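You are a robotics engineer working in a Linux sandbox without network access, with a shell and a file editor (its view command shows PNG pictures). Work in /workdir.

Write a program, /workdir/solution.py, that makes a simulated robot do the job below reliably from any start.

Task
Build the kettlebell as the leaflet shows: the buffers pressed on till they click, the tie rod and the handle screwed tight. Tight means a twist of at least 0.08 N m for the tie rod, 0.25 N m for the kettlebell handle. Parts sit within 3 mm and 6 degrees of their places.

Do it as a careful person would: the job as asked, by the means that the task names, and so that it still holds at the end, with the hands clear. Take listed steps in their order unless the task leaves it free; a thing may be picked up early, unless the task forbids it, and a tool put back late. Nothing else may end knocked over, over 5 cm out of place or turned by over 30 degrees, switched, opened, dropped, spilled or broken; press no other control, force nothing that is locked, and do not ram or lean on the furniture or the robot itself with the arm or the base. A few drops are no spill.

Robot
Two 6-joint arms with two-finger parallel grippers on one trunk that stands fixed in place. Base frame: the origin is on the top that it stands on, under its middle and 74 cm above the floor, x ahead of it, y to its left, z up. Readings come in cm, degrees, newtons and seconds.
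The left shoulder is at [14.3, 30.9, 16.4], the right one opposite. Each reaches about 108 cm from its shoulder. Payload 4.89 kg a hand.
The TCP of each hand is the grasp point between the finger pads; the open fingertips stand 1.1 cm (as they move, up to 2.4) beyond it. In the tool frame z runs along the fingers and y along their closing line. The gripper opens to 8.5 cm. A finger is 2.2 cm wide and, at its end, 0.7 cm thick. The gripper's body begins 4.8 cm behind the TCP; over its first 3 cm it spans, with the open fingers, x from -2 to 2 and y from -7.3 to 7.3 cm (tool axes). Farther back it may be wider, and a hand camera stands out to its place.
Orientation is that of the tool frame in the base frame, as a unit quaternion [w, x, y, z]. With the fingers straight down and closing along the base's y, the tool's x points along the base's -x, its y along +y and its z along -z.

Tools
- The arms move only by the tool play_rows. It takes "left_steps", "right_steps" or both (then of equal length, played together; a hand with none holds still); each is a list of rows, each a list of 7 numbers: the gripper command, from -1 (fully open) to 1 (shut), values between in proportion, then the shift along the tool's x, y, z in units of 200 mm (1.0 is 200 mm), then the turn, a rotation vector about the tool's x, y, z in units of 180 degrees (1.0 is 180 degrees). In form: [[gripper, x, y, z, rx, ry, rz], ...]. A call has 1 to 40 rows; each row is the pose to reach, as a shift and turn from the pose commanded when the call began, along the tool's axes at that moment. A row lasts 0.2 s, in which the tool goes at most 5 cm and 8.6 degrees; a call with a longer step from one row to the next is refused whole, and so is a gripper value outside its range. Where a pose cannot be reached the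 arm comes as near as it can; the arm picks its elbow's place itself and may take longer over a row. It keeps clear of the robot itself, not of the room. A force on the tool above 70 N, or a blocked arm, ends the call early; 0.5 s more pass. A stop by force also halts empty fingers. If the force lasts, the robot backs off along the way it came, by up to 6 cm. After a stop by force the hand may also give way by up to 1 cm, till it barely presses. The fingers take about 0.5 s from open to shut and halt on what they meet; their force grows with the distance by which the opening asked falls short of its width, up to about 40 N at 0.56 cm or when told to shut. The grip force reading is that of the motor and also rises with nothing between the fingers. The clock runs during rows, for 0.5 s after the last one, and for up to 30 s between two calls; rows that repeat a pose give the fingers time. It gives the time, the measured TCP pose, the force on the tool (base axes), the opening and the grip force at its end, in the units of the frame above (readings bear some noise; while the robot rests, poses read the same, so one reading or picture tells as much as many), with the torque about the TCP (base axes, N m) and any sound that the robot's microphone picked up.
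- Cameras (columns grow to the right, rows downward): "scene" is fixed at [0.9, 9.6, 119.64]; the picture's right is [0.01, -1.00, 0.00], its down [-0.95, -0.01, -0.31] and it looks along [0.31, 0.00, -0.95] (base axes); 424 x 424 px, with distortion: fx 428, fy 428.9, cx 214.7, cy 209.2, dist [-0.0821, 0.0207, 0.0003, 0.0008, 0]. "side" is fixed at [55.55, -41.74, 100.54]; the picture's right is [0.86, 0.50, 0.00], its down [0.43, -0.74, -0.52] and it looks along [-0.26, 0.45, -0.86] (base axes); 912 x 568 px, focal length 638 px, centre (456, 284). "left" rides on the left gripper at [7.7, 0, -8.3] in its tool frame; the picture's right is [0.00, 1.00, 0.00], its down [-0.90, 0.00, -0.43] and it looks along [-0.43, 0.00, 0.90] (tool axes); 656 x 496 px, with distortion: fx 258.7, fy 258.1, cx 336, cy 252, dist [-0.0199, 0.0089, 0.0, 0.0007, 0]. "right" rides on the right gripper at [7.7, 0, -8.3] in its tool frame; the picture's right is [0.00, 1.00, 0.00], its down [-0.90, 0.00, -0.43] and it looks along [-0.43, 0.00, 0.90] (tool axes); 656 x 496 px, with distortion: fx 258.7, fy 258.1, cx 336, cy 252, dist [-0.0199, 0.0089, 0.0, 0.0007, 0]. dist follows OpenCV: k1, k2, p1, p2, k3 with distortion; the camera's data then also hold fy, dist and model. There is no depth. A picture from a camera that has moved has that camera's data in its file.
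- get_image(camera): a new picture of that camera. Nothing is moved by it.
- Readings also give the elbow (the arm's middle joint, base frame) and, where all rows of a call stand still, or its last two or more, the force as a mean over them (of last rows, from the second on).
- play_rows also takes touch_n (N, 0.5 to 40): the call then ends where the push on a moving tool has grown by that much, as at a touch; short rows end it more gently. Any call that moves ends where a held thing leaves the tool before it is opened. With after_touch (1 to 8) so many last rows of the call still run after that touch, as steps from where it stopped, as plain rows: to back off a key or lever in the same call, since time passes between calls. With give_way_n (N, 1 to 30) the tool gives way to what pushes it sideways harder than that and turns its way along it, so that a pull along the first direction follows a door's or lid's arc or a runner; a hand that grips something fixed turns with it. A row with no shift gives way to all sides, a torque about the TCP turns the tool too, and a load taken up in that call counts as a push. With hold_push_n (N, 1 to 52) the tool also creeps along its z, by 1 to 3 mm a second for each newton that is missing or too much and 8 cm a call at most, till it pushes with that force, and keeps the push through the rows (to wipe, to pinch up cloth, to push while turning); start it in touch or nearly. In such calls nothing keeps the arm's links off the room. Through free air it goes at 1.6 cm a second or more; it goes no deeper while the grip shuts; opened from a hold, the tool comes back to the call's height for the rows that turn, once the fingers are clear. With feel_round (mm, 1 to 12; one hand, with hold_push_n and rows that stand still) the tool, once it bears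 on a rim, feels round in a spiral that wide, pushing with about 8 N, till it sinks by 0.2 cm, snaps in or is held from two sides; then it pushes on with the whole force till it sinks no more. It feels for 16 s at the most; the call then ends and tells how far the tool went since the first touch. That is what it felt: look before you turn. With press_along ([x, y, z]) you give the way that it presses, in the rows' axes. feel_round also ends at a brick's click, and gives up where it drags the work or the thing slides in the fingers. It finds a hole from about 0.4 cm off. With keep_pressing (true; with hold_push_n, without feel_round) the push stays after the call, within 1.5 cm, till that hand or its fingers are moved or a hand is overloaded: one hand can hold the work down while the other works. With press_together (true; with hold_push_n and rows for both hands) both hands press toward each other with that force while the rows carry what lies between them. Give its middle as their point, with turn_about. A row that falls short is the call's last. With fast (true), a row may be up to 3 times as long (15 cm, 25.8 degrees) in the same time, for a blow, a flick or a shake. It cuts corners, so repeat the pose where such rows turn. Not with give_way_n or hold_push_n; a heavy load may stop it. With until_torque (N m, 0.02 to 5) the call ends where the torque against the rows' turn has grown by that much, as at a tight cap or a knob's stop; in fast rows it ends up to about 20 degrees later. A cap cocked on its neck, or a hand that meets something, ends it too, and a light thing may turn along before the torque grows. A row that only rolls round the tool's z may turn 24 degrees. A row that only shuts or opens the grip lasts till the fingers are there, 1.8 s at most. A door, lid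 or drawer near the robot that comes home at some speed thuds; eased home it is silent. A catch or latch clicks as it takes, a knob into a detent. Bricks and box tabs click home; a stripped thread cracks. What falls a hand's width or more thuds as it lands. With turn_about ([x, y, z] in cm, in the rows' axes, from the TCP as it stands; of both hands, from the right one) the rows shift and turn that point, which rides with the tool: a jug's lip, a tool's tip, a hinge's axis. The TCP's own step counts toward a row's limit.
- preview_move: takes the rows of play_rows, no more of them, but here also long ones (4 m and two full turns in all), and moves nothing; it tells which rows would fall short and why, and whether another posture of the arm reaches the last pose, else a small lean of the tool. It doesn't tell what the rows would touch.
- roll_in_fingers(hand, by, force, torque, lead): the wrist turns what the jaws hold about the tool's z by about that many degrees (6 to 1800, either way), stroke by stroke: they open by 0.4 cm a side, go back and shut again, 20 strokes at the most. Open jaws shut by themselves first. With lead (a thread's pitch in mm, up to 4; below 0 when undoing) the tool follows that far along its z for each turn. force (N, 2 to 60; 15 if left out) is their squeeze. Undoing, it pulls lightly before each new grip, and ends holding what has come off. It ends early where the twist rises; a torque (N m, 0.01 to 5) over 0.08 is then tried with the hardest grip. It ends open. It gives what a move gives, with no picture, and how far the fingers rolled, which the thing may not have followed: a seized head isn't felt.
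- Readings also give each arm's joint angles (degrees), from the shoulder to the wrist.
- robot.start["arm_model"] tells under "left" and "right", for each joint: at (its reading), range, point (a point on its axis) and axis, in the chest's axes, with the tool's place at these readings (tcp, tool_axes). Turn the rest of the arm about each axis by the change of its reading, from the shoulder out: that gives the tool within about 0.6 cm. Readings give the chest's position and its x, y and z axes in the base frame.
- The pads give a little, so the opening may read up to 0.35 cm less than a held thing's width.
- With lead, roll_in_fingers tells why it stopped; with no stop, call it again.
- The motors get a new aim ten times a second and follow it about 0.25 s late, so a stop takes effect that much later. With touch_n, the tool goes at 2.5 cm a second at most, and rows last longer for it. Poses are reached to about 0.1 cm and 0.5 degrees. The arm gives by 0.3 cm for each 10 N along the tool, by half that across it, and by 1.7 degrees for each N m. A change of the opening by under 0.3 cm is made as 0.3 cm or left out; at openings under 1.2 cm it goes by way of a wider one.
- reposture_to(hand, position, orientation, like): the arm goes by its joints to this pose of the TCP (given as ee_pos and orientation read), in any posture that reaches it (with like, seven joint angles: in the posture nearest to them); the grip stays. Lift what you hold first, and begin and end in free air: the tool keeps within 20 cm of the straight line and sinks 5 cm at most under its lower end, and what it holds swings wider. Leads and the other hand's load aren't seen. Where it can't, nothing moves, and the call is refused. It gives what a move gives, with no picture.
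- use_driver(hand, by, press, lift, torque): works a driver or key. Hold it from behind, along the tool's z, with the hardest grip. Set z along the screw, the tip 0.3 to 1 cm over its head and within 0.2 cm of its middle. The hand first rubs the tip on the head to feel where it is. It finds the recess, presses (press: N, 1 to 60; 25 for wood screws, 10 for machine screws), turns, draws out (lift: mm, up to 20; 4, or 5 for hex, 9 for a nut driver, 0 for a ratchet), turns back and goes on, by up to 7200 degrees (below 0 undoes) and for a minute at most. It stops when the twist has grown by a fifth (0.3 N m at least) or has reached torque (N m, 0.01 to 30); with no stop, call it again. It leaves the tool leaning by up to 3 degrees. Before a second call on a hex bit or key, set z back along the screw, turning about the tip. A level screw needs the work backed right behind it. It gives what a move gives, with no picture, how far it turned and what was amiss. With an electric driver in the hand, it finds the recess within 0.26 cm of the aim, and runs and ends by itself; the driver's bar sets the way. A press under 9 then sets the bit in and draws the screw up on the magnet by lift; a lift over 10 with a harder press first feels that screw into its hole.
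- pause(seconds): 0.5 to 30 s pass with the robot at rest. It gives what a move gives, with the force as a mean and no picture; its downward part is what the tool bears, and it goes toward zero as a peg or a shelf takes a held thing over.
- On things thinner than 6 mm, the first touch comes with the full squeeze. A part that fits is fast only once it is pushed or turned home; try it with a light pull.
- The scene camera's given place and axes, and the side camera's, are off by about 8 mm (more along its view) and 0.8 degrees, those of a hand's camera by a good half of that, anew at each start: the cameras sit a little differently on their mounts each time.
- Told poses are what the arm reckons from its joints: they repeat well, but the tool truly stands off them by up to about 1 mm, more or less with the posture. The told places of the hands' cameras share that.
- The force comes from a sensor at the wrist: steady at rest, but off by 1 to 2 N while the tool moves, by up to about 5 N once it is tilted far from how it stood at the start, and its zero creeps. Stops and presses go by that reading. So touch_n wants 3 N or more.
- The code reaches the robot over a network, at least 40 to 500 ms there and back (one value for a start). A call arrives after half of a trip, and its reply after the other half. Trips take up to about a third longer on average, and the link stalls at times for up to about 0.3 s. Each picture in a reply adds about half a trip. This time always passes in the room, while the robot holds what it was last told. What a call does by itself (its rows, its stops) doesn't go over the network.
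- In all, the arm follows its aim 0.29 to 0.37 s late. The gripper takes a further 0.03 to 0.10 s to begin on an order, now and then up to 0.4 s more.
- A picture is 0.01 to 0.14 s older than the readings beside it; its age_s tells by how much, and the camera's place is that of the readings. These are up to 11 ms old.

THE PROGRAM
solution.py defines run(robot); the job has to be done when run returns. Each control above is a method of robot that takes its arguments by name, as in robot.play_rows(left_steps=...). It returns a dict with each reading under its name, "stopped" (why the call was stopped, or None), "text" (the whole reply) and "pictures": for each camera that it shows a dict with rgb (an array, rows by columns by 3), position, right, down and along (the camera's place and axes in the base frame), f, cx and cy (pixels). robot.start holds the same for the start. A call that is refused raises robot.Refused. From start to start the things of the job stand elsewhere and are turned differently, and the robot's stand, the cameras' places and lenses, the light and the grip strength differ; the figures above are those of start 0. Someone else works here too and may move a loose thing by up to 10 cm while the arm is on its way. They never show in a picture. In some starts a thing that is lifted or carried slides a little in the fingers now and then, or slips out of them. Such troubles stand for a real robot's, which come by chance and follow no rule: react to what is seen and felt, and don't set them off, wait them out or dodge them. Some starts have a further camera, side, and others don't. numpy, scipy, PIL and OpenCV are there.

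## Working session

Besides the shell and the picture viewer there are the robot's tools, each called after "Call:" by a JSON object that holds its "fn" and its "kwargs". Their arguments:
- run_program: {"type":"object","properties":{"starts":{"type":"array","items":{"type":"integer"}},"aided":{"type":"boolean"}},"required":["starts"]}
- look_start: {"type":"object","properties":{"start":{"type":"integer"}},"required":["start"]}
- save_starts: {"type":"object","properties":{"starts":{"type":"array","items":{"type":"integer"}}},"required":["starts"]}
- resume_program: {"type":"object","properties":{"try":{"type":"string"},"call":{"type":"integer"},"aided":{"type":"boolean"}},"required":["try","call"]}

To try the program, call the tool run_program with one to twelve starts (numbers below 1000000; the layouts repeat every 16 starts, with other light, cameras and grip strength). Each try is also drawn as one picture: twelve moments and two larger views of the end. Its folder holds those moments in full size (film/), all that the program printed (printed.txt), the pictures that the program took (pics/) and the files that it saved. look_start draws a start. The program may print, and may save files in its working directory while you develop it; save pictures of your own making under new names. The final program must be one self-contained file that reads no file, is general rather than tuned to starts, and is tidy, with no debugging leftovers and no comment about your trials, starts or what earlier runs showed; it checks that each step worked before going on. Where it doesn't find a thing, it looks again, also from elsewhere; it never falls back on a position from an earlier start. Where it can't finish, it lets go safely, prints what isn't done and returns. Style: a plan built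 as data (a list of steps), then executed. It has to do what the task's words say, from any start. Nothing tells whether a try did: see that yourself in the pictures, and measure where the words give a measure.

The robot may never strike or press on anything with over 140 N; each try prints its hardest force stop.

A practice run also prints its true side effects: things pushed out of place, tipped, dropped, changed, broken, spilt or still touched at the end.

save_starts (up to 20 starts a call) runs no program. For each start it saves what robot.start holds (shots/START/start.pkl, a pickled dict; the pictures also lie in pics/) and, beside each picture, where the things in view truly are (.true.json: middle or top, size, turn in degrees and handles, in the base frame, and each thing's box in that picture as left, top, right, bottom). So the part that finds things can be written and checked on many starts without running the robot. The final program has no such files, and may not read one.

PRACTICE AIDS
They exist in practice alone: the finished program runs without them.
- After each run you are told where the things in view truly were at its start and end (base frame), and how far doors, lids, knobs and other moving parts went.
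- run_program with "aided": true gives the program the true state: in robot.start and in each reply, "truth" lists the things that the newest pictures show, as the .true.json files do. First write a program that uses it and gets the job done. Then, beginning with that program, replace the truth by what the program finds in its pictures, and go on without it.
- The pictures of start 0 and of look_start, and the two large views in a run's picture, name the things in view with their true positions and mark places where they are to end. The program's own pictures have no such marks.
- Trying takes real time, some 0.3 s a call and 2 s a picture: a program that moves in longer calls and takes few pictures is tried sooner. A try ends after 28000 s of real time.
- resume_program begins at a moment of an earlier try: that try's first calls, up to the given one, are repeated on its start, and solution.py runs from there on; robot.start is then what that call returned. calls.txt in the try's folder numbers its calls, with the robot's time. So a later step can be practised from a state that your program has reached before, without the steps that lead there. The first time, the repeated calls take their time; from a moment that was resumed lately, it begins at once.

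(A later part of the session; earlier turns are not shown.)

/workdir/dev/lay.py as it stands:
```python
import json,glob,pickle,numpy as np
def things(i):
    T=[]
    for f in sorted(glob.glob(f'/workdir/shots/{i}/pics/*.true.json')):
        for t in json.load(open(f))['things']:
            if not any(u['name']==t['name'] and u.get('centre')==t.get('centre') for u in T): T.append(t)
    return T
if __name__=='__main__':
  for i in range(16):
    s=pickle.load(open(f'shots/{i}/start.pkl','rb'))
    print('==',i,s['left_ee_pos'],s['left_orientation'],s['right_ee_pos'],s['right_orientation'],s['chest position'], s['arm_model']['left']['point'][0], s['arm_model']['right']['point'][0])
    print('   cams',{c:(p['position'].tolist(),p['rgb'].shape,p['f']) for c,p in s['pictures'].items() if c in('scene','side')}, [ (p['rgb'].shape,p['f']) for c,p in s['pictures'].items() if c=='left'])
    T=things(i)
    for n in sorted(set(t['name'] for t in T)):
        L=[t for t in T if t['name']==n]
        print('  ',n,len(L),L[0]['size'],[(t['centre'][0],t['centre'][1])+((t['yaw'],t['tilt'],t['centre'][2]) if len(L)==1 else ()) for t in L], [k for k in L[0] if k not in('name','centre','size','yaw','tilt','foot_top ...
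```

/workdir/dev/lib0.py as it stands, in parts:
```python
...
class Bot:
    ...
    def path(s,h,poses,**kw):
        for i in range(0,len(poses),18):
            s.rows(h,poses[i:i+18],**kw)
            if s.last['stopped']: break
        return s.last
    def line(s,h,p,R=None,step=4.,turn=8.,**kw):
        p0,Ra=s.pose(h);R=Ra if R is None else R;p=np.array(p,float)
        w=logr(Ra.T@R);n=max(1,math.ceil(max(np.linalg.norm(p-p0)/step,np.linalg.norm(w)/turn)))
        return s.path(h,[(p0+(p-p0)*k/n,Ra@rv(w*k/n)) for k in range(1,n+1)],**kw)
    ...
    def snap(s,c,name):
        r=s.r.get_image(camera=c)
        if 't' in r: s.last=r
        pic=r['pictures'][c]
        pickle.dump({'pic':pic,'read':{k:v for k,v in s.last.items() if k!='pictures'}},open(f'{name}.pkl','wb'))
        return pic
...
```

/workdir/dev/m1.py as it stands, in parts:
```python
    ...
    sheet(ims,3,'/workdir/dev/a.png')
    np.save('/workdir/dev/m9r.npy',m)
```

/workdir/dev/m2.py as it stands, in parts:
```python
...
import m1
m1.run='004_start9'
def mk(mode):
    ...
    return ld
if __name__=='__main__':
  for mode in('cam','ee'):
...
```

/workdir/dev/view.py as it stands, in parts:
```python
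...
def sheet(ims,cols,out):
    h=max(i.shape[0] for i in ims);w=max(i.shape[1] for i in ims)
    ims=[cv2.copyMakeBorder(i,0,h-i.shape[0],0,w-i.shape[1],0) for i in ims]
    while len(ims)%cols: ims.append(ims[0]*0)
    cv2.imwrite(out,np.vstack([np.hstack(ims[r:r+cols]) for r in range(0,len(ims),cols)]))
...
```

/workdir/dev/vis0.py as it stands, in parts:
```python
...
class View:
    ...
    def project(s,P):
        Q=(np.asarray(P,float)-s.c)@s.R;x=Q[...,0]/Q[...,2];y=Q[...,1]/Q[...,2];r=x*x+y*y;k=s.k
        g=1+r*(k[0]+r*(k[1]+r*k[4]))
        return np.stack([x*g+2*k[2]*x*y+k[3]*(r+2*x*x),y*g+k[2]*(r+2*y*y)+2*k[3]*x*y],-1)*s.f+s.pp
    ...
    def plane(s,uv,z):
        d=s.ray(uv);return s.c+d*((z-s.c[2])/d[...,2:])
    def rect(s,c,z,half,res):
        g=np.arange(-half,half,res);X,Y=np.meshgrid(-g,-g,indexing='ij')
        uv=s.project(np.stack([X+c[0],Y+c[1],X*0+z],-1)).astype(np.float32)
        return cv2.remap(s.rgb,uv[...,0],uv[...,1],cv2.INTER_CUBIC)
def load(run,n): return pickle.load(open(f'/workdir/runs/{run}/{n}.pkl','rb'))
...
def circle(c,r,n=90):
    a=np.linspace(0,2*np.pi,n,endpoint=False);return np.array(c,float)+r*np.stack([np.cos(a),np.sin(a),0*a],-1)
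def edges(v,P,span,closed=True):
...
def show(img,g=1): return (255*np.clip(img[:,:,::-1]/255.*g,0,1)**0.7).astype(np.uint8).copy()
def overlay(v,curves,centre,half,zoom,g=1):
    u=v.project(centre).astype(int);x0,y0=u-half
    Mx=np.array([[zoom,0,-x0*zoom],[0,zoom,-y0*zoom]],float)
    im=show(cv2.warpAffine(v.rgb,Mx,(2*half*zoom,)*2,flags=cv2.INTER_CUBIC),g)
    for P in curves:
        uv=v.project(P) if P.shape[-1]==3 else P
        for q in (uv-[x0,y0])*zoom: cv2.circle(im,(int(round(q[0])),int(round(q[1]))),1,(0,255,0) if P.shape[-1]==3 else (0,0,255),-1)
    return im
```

View /workdir/dev/a.png

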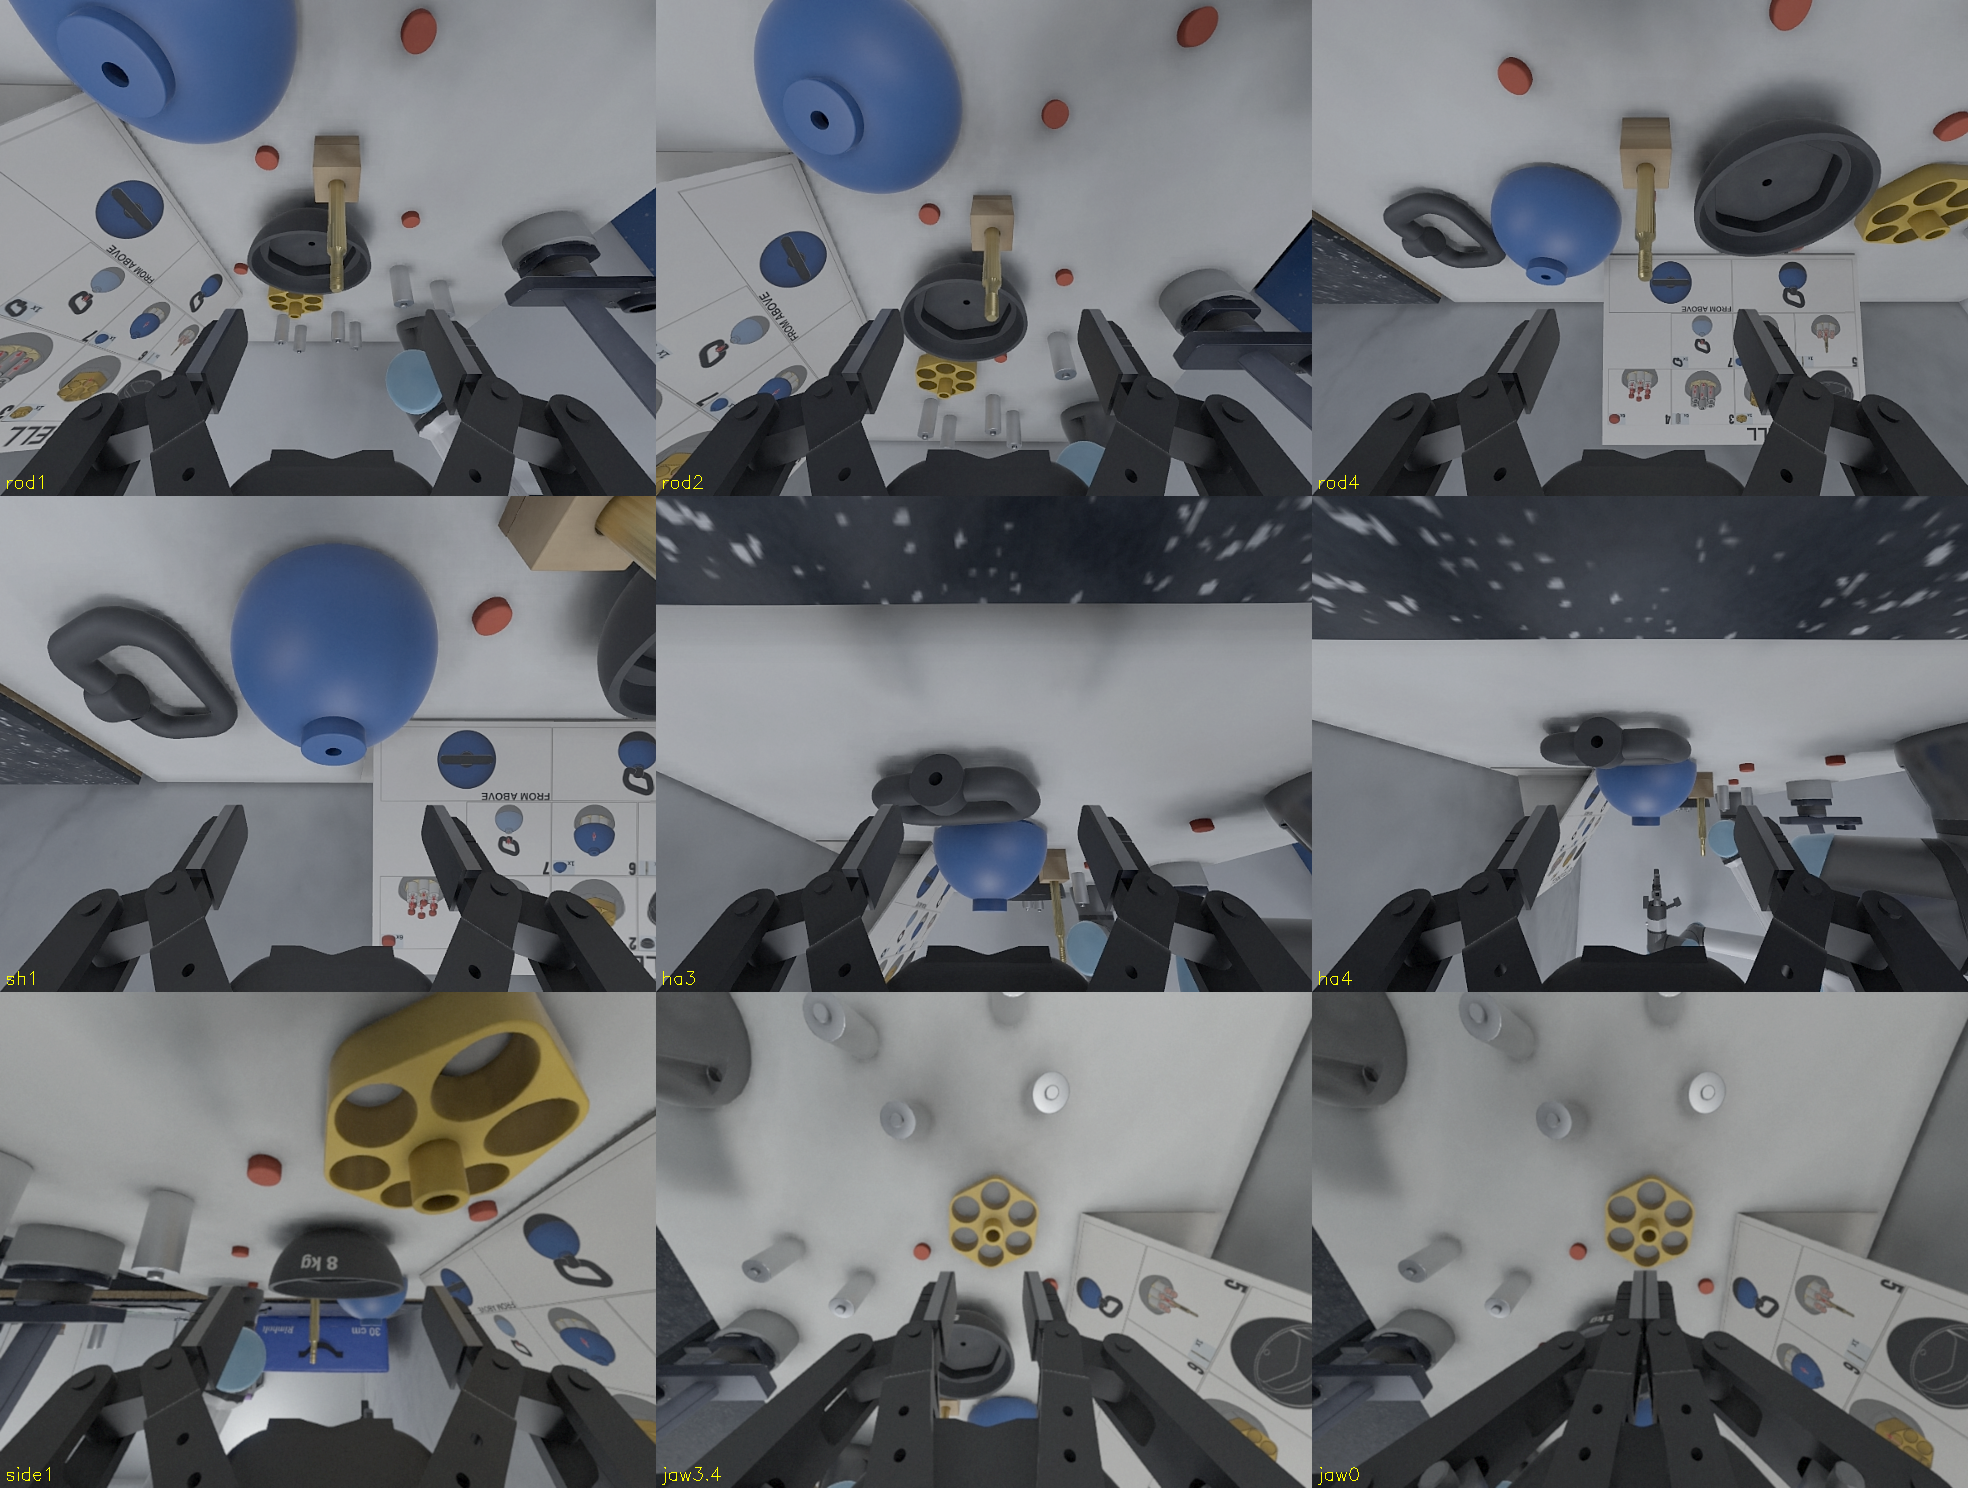

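```bash
cd /workdir; sed -i 's/    for q in (uv-\[x0,y0\])\*zoom: cv2/    for q in np.clip((uv-[x0,y0])*zoom,-1e4,1e4): cv2/' dev/vis0.py; cat > dev/m3.py <<'E'
import sys;sys.path.insert(0,'/workdir/dev')
from vis0 import *;from view import sheet
from m2 import mk
ld=mk('ee');mr=np.load('/workdir/dev/m9r.npy');ml=np.load('/workdir/dev/m9l.npy')
def G(n): return View(ld('004_start9',n)['pic'],ml if n[0] in 'ljs' and n[:2]!='sh' else mr)
def hexa(c,ap,rc,yaw,n=12):
    P=[]
    for k in range(6):
        a=math.radians(yaw+60*k);cc=(ap-rc)/math.cos(math.pi/6)*np.array([math.cos(a),math.sin(a)])
        for t in np.linspace(-30,30,5): P.append(cc+rc*np.array([math.cos(a+math.radians(t)),math.sin(a+math.radians(t))]))
        b=a+math.pi/3;c2=(ap-rc)/math.cos(math.pi/6)*np.array([math.cos(b),math.sin(b)]);nn=rc*np.array([math.cos(a+math.pi/6),math.sin(a+math.pi/6)])
        for t in np.linspace(0,1,n)[1:-1]: P.append(cc+(c2-cc)*t+nn)
    P=np.array(P);return np.c_[P,0*P[:,0]]+c
def hexd(P,c,ap,rc,yaw):
    d=P[:,:2]-c[:2];r=np.hypot(*d.T);a=np.radians(abs((np.degrees(np.arctan2(d[:,1],d[:,0]))-yaw)%60-30))
    x,y=r*np.cos(a),r*np.sin(a);y0=(ap-rc)*math.tan(math.pi/6)
    return np.where(y<y0,x-ap,np.hypot(x-(ap-rc),y-y0)-rc)
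def fithex(names,x,spans=(4,3,2,1.5)):
    x=np.array(x,float);V=[G(n) for n in names]
    for s in spans:
        E=[(v,edges(v,hexa(x[:3],*x[3:]),s)[0]) for v in V]
        x=least_squares(lambda x:np.concatenate([hexd(v.plane(uv,x[2]),x,*x[3:]) for v,uv in E]),x,loss='cauchy',f_scale=0.02*s).x
    return x
def fitcirc(names,x,spans=(3,2,1.5,1)):
    x=np.array(x,float);V=[G(n) for n in names]
    for s in spans:
        E=[(v,edges(v,circle(x[:3],x[3]),s)[0]) for v in V]
        x=least_squares(lambda x:np.concatenate([np.linalg.norm(v.plane(uv,x[2])[:,:2]-x[:2],axis=1)-x[3] for v,uv in E]),x,loss='cauchy',f_scale=0.02*s).x
    return x
if __name__=='__main__':
    rb=['rb3','rb4','rb5','rb6','rb10','rb11'];lc=[f'lc{i}' for i in range(4)];lw=[f'lw{i}' for i in range(3)]
    pk=fithex(rb,[34.06,-.6,4.4,5.7,2,13]);print('pocket',pk)
    ch=fithex(lc,[39.15,20.37,2.75,5.6,2,-95]);print('carrier',ch)
    ri=fitcirc(rb,[34.06,-.6,6.6,7.6]);print('rim in',ri)
    le=fitcirc(rb,[34.06,-.6,pk[2],6.9]);print('ledge',le)
    tu=fitcirc(lc,[39.15,20.37,5.55,1.3]);print('tube',tu)
    pin=fitcirc(lw,[30.23,32.93,7.45,.5]);print('pin',pin)
    ims=[overlay(G(n),[hexa(pk[:3],*pk[3:]),circle(ri[:3],ri[3]),circle(le[:3],le[3])],[34,-.6,4],150,2,2) for n in('rb5',)]
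    ims+=[overlay(G('lc2'),[hexa(ch[:3],*ch[3:]),circle(tu[:3],tu[3],30)],[39.1,20.4,3],100,3)]
    ims+=[overlay(G(n),[circle(pin[:3],pin[3],16),circle([30.23,32.93,6.89],1.64,30),circle([30.23,32.93,0],1.7,30)],[30.2,32.9,5],50,6) for n in lw[:1]]
    c=[30.42,-13.58]
    for n in('rod1','rod4'):
        ims+=[overlay(G(n),[np.array([[*c,z] for z in range(0,17)]),circle([*c,16.05],.5,12)],[*c,11],100,3,1.3)]
    c=[41.39,-25.08]
    ims+=[overlay(G('sh1'),[np.array([[c[0]-2.15,c[1],z] for z in (8.5,9,9.5,9.85)]),circle([*c,0.5],8.2,60),circle([*c,8.5],2.15,20)],[*c,5],150,2,1.3)]
    sheet(ims,3,'/workdir/dev/a.png')
E
python3 dev/m3.py
```

```text
pocket [34.053 -0.605  4.287  5.765  2.227 12.699]
carrier [ 39.156  20.359   2.704   5.639   3.963 -93.547]
rim in [34.051 -0.596  6.587  7.657]
ledge [34.058 -0.59   4.434  6.878]
tube [39.147 20.368  5.508  1.268]
pin [30.302 32.918  7.298  0.586]
```

View /workdir/dev/a.png

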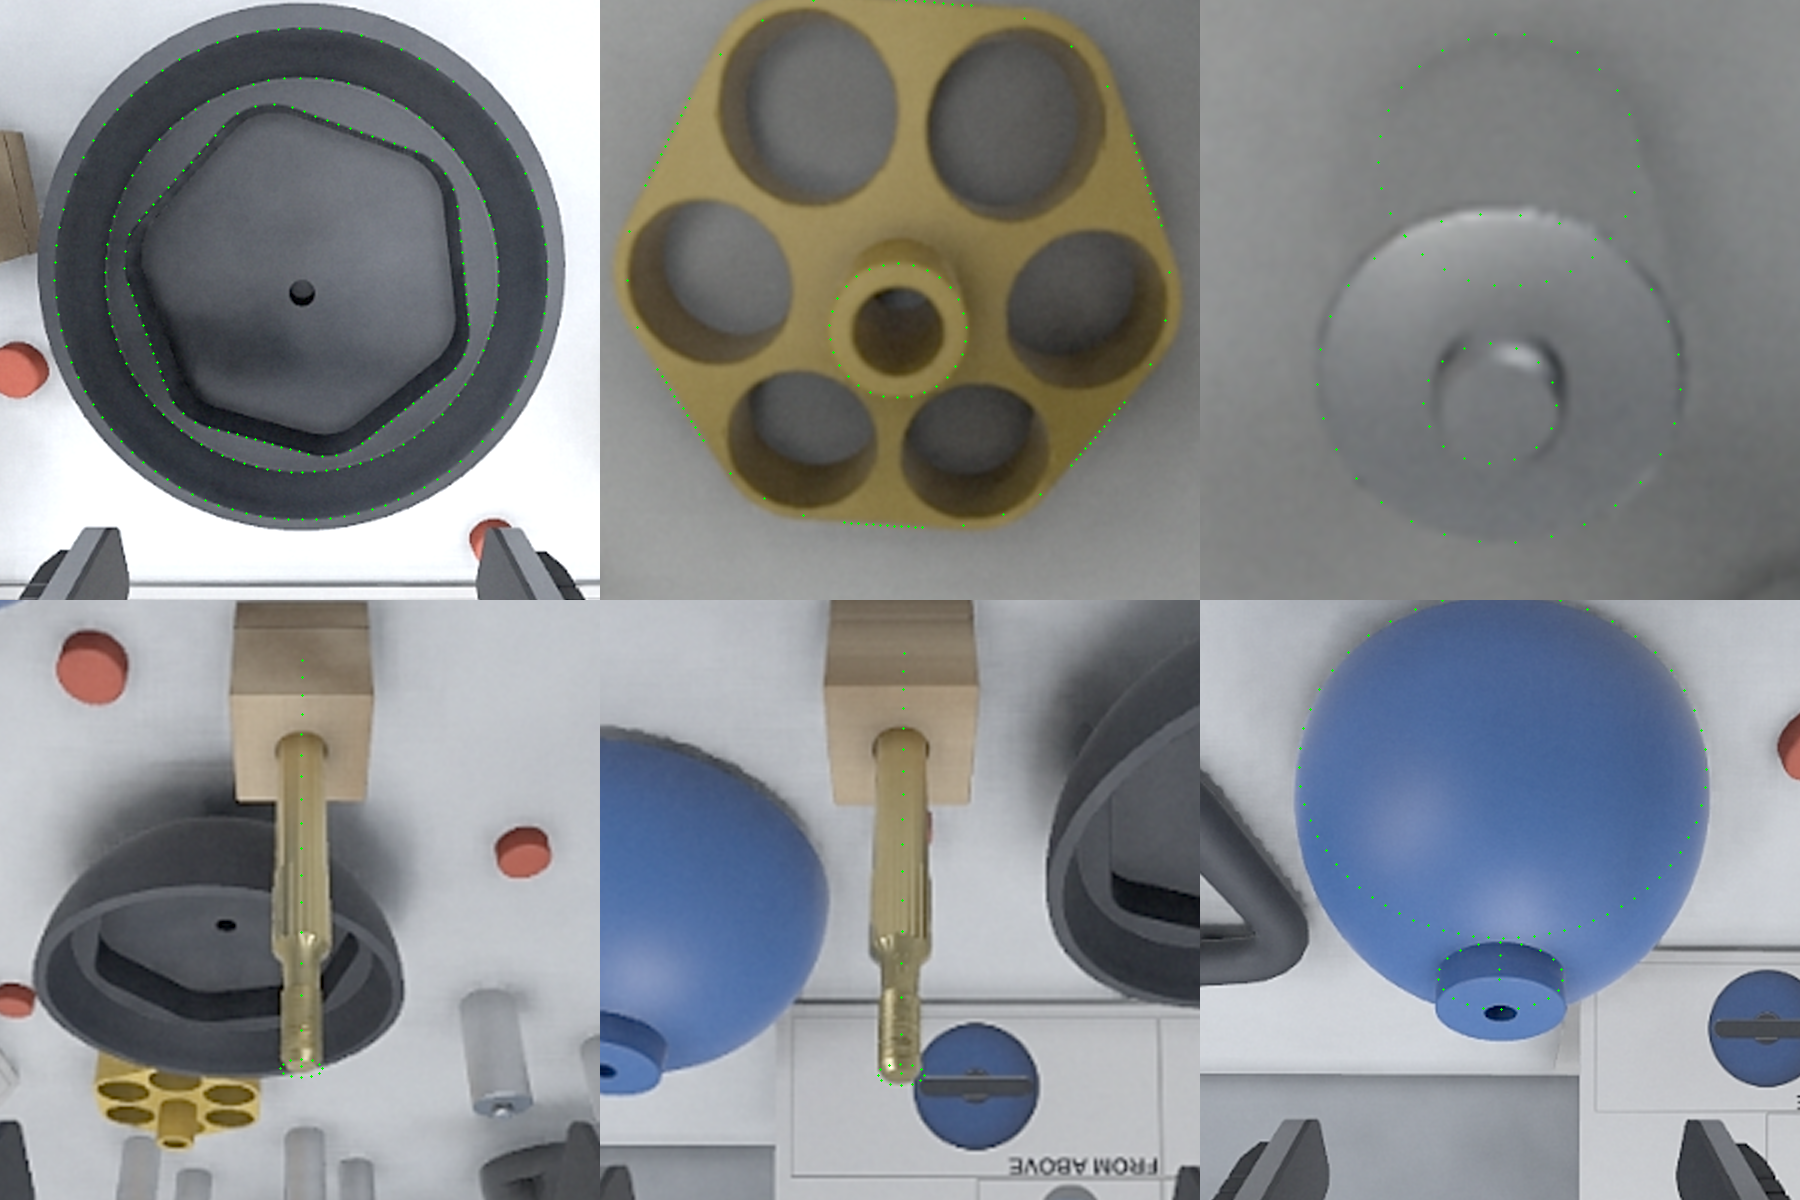

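```bash
cd /workdir; cat > dev/m4.py <<'E'
import sys;sys.path.insert(0,'/workdir/dev')
from m3 import *
def grid(im,c,half,res,step=1):
    n=im.shape[0]
    for g in np.arange(math.ceil((c[0]-half)/step)*step,c[0]+half,step):
        y=int((c[0]+half-g)/res);cv2.line(im,(0,y),(12,y),(0,255,0),1);cv2.putText(im,f'{g:g}',(14,y+4),0,.35,(0,0,255))
    for g in np.arange(math.ceil((c[1]-half)/step)*step,c[1]+half,step):
        x=int((c[1]+half-g)/res);cv2.line(im,(x,0),(x,12),(0,255,0),1);cv2.putText(im,f'{g:g}',(x-10,24),0,.35,(0,0,255))
    return im
if __name__=='__main__':
    c=[41,-41.5]
    ims=[grid(show(G(n).rect(c,1.5,9,.03),1.5),c,9,.03) for n in('ha0','ha1','ha2')]
    ims+=[overlay(G(n),[],[41,-44,2],100,3,1.5) for n in('ha3','ha4','sh1')]
    sheet(ims,3,'/workdir/dev/a.png')
    ims=[]
    for s,c in((9,'side'),(13,'side'),(12,'scene'),(7,'side'),(14,'side'),(0,'side')):
        v=View(pickle.load(open(f'shots/{s}/start.pkl','rb'))['pictures'][c]);im=show(v.rgb)
        for z in range(0,120,10):
            for x,col in((0,(0,255,0)),(-10,(0,0,255)),(-20,(255,255,0))):
                u=np.clip(v.project([x,0,z]),-1e4,1e4).astype(int);cv2.circle(im,tuple(map(int,u)),2,col,-1)
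        for P in [[x,y,0] for x in range(-10,81,10) for y in range(-70,81,10)]:
            u=np.clip(v.project(P),-1e4,1e4).astype(int);cv2.circle(im,tuple(map(int,u)),1,(0,255,255) if P[0]!=50 and P[1]!=0 else (255,0,255),-1)
        ims.append(im)
    sheet(ims,2,'/workdir/dev/b.png')
E
python3 dev/m4.py
```

```text
(no output)
```

View /workdir/dev/a.png

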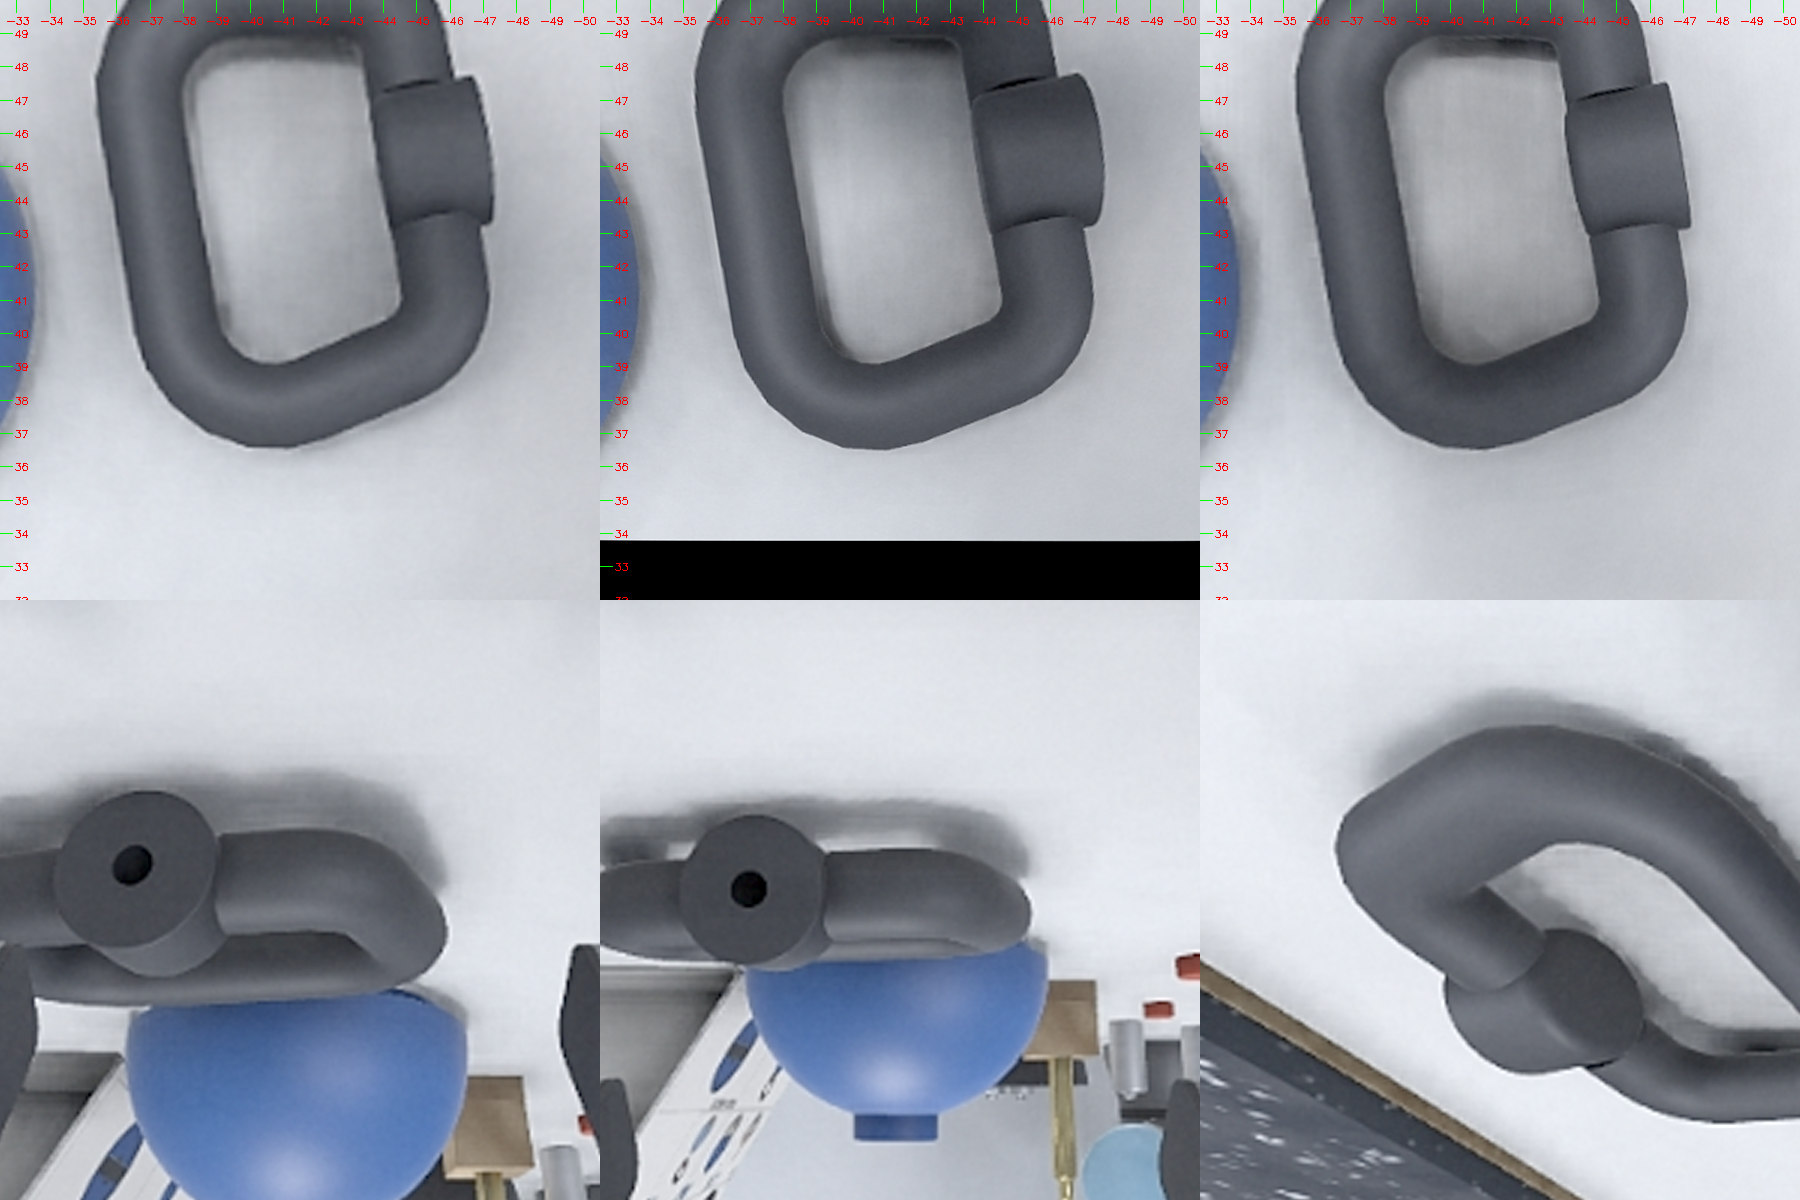

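View /workdir/dev/b.png

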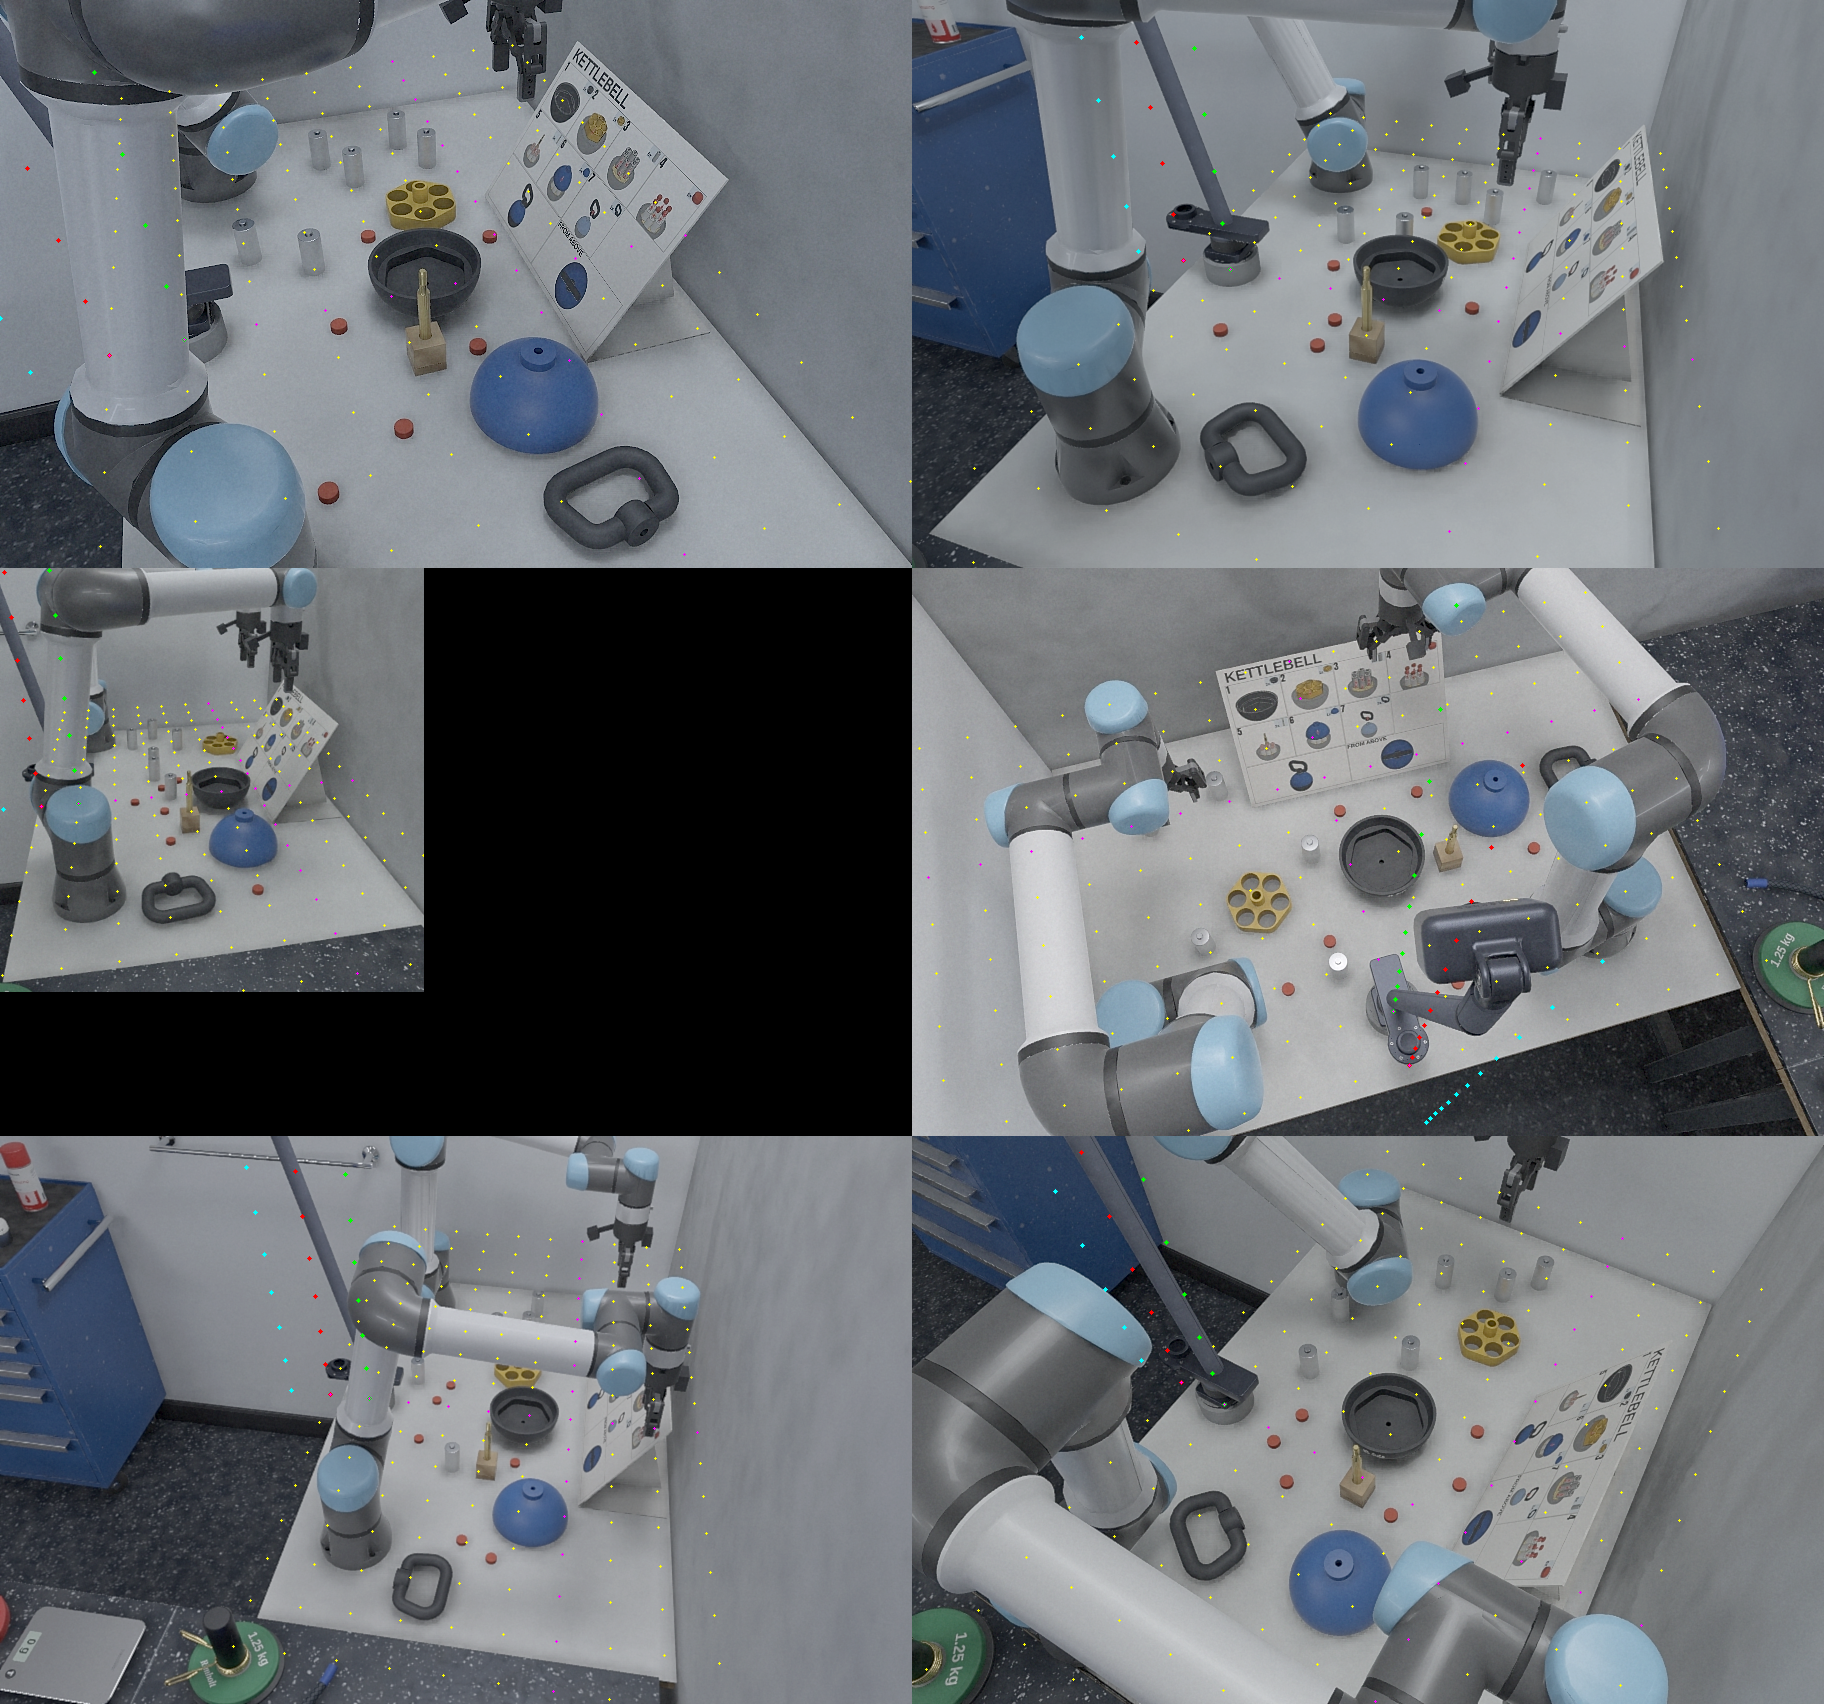

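```bash
cd /workdir; cat > dev/m5.py <<'E'
import sys;sys.path.insert(0,'/workdir/dev')
from m4 import *
from lay import things
ims=[]
for s in(0,7,10,12,13,15):
    S=pickle.load(open(f'shots/{s}/start.pkl','rb'));rod=[t for t in things(s) if t['name']=='tie rod'][0]['centre']
    v=View(S['pictures']['side' if s!=13 else 'scene'])
    c=[rod[0],rod[1]+15];im=show(v.rect(c,0,75,.25));ims.append(grid(im,[0,15],75,.25,10))
sheet(ims,3,'/workdir/dev/a.png')
def tri(obs):
    A=0;b=0
    for v,uv in obs:
        d=v.ray(uv);d/=np.linalg.norm(d);P=np.eye(3)-np.outer(d,d);A=A+P;b=b+P@v.c
    return np.linalg.solve(A,b)
v=View(ld('003_start9','leaf')['pic'],mr) if 0 else View(load('003_start9','leaf')['pic'],np.array([ 0.129,-0.523,-0.507,-0.094,-0.105,-0.185]))
print(v.plane([[1456-1312,588-496],[1843-1312,587-496]],0.3))
print(v.plane([[50,225],[600,225]],0.))
sv=View(pickle.load(open('shots/9/start.pkl','rb'))['pictures']['side'])
print(tri([(v,[1413-1312,890-496]),(sv,[728,179])]),tri([(v,[1893-1312,890-496]),(sv,[577,41])]))
print(tri([(v,[1413-1312,890-496]),(G('rod4'),[1603-1312,444])]),tri([(v,[1893-1312,890-496]),(G('rod4'),[1872-1312,444])]))
E
python3 dev/m5.py
```

```text
[[ 50.992 -20.684   0.3  ]
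 [ 50.846  21.032   0.3  ]]
[[ 71.462 -48.798  -0.   ]
 [ 71.074  44.637  -0.   ]]
[ 66.915 -21.13   26.516] [67.714 22.918 25.887]
[ 66.117 -20.486  26.562] [66.182 22.032 26.465]
```

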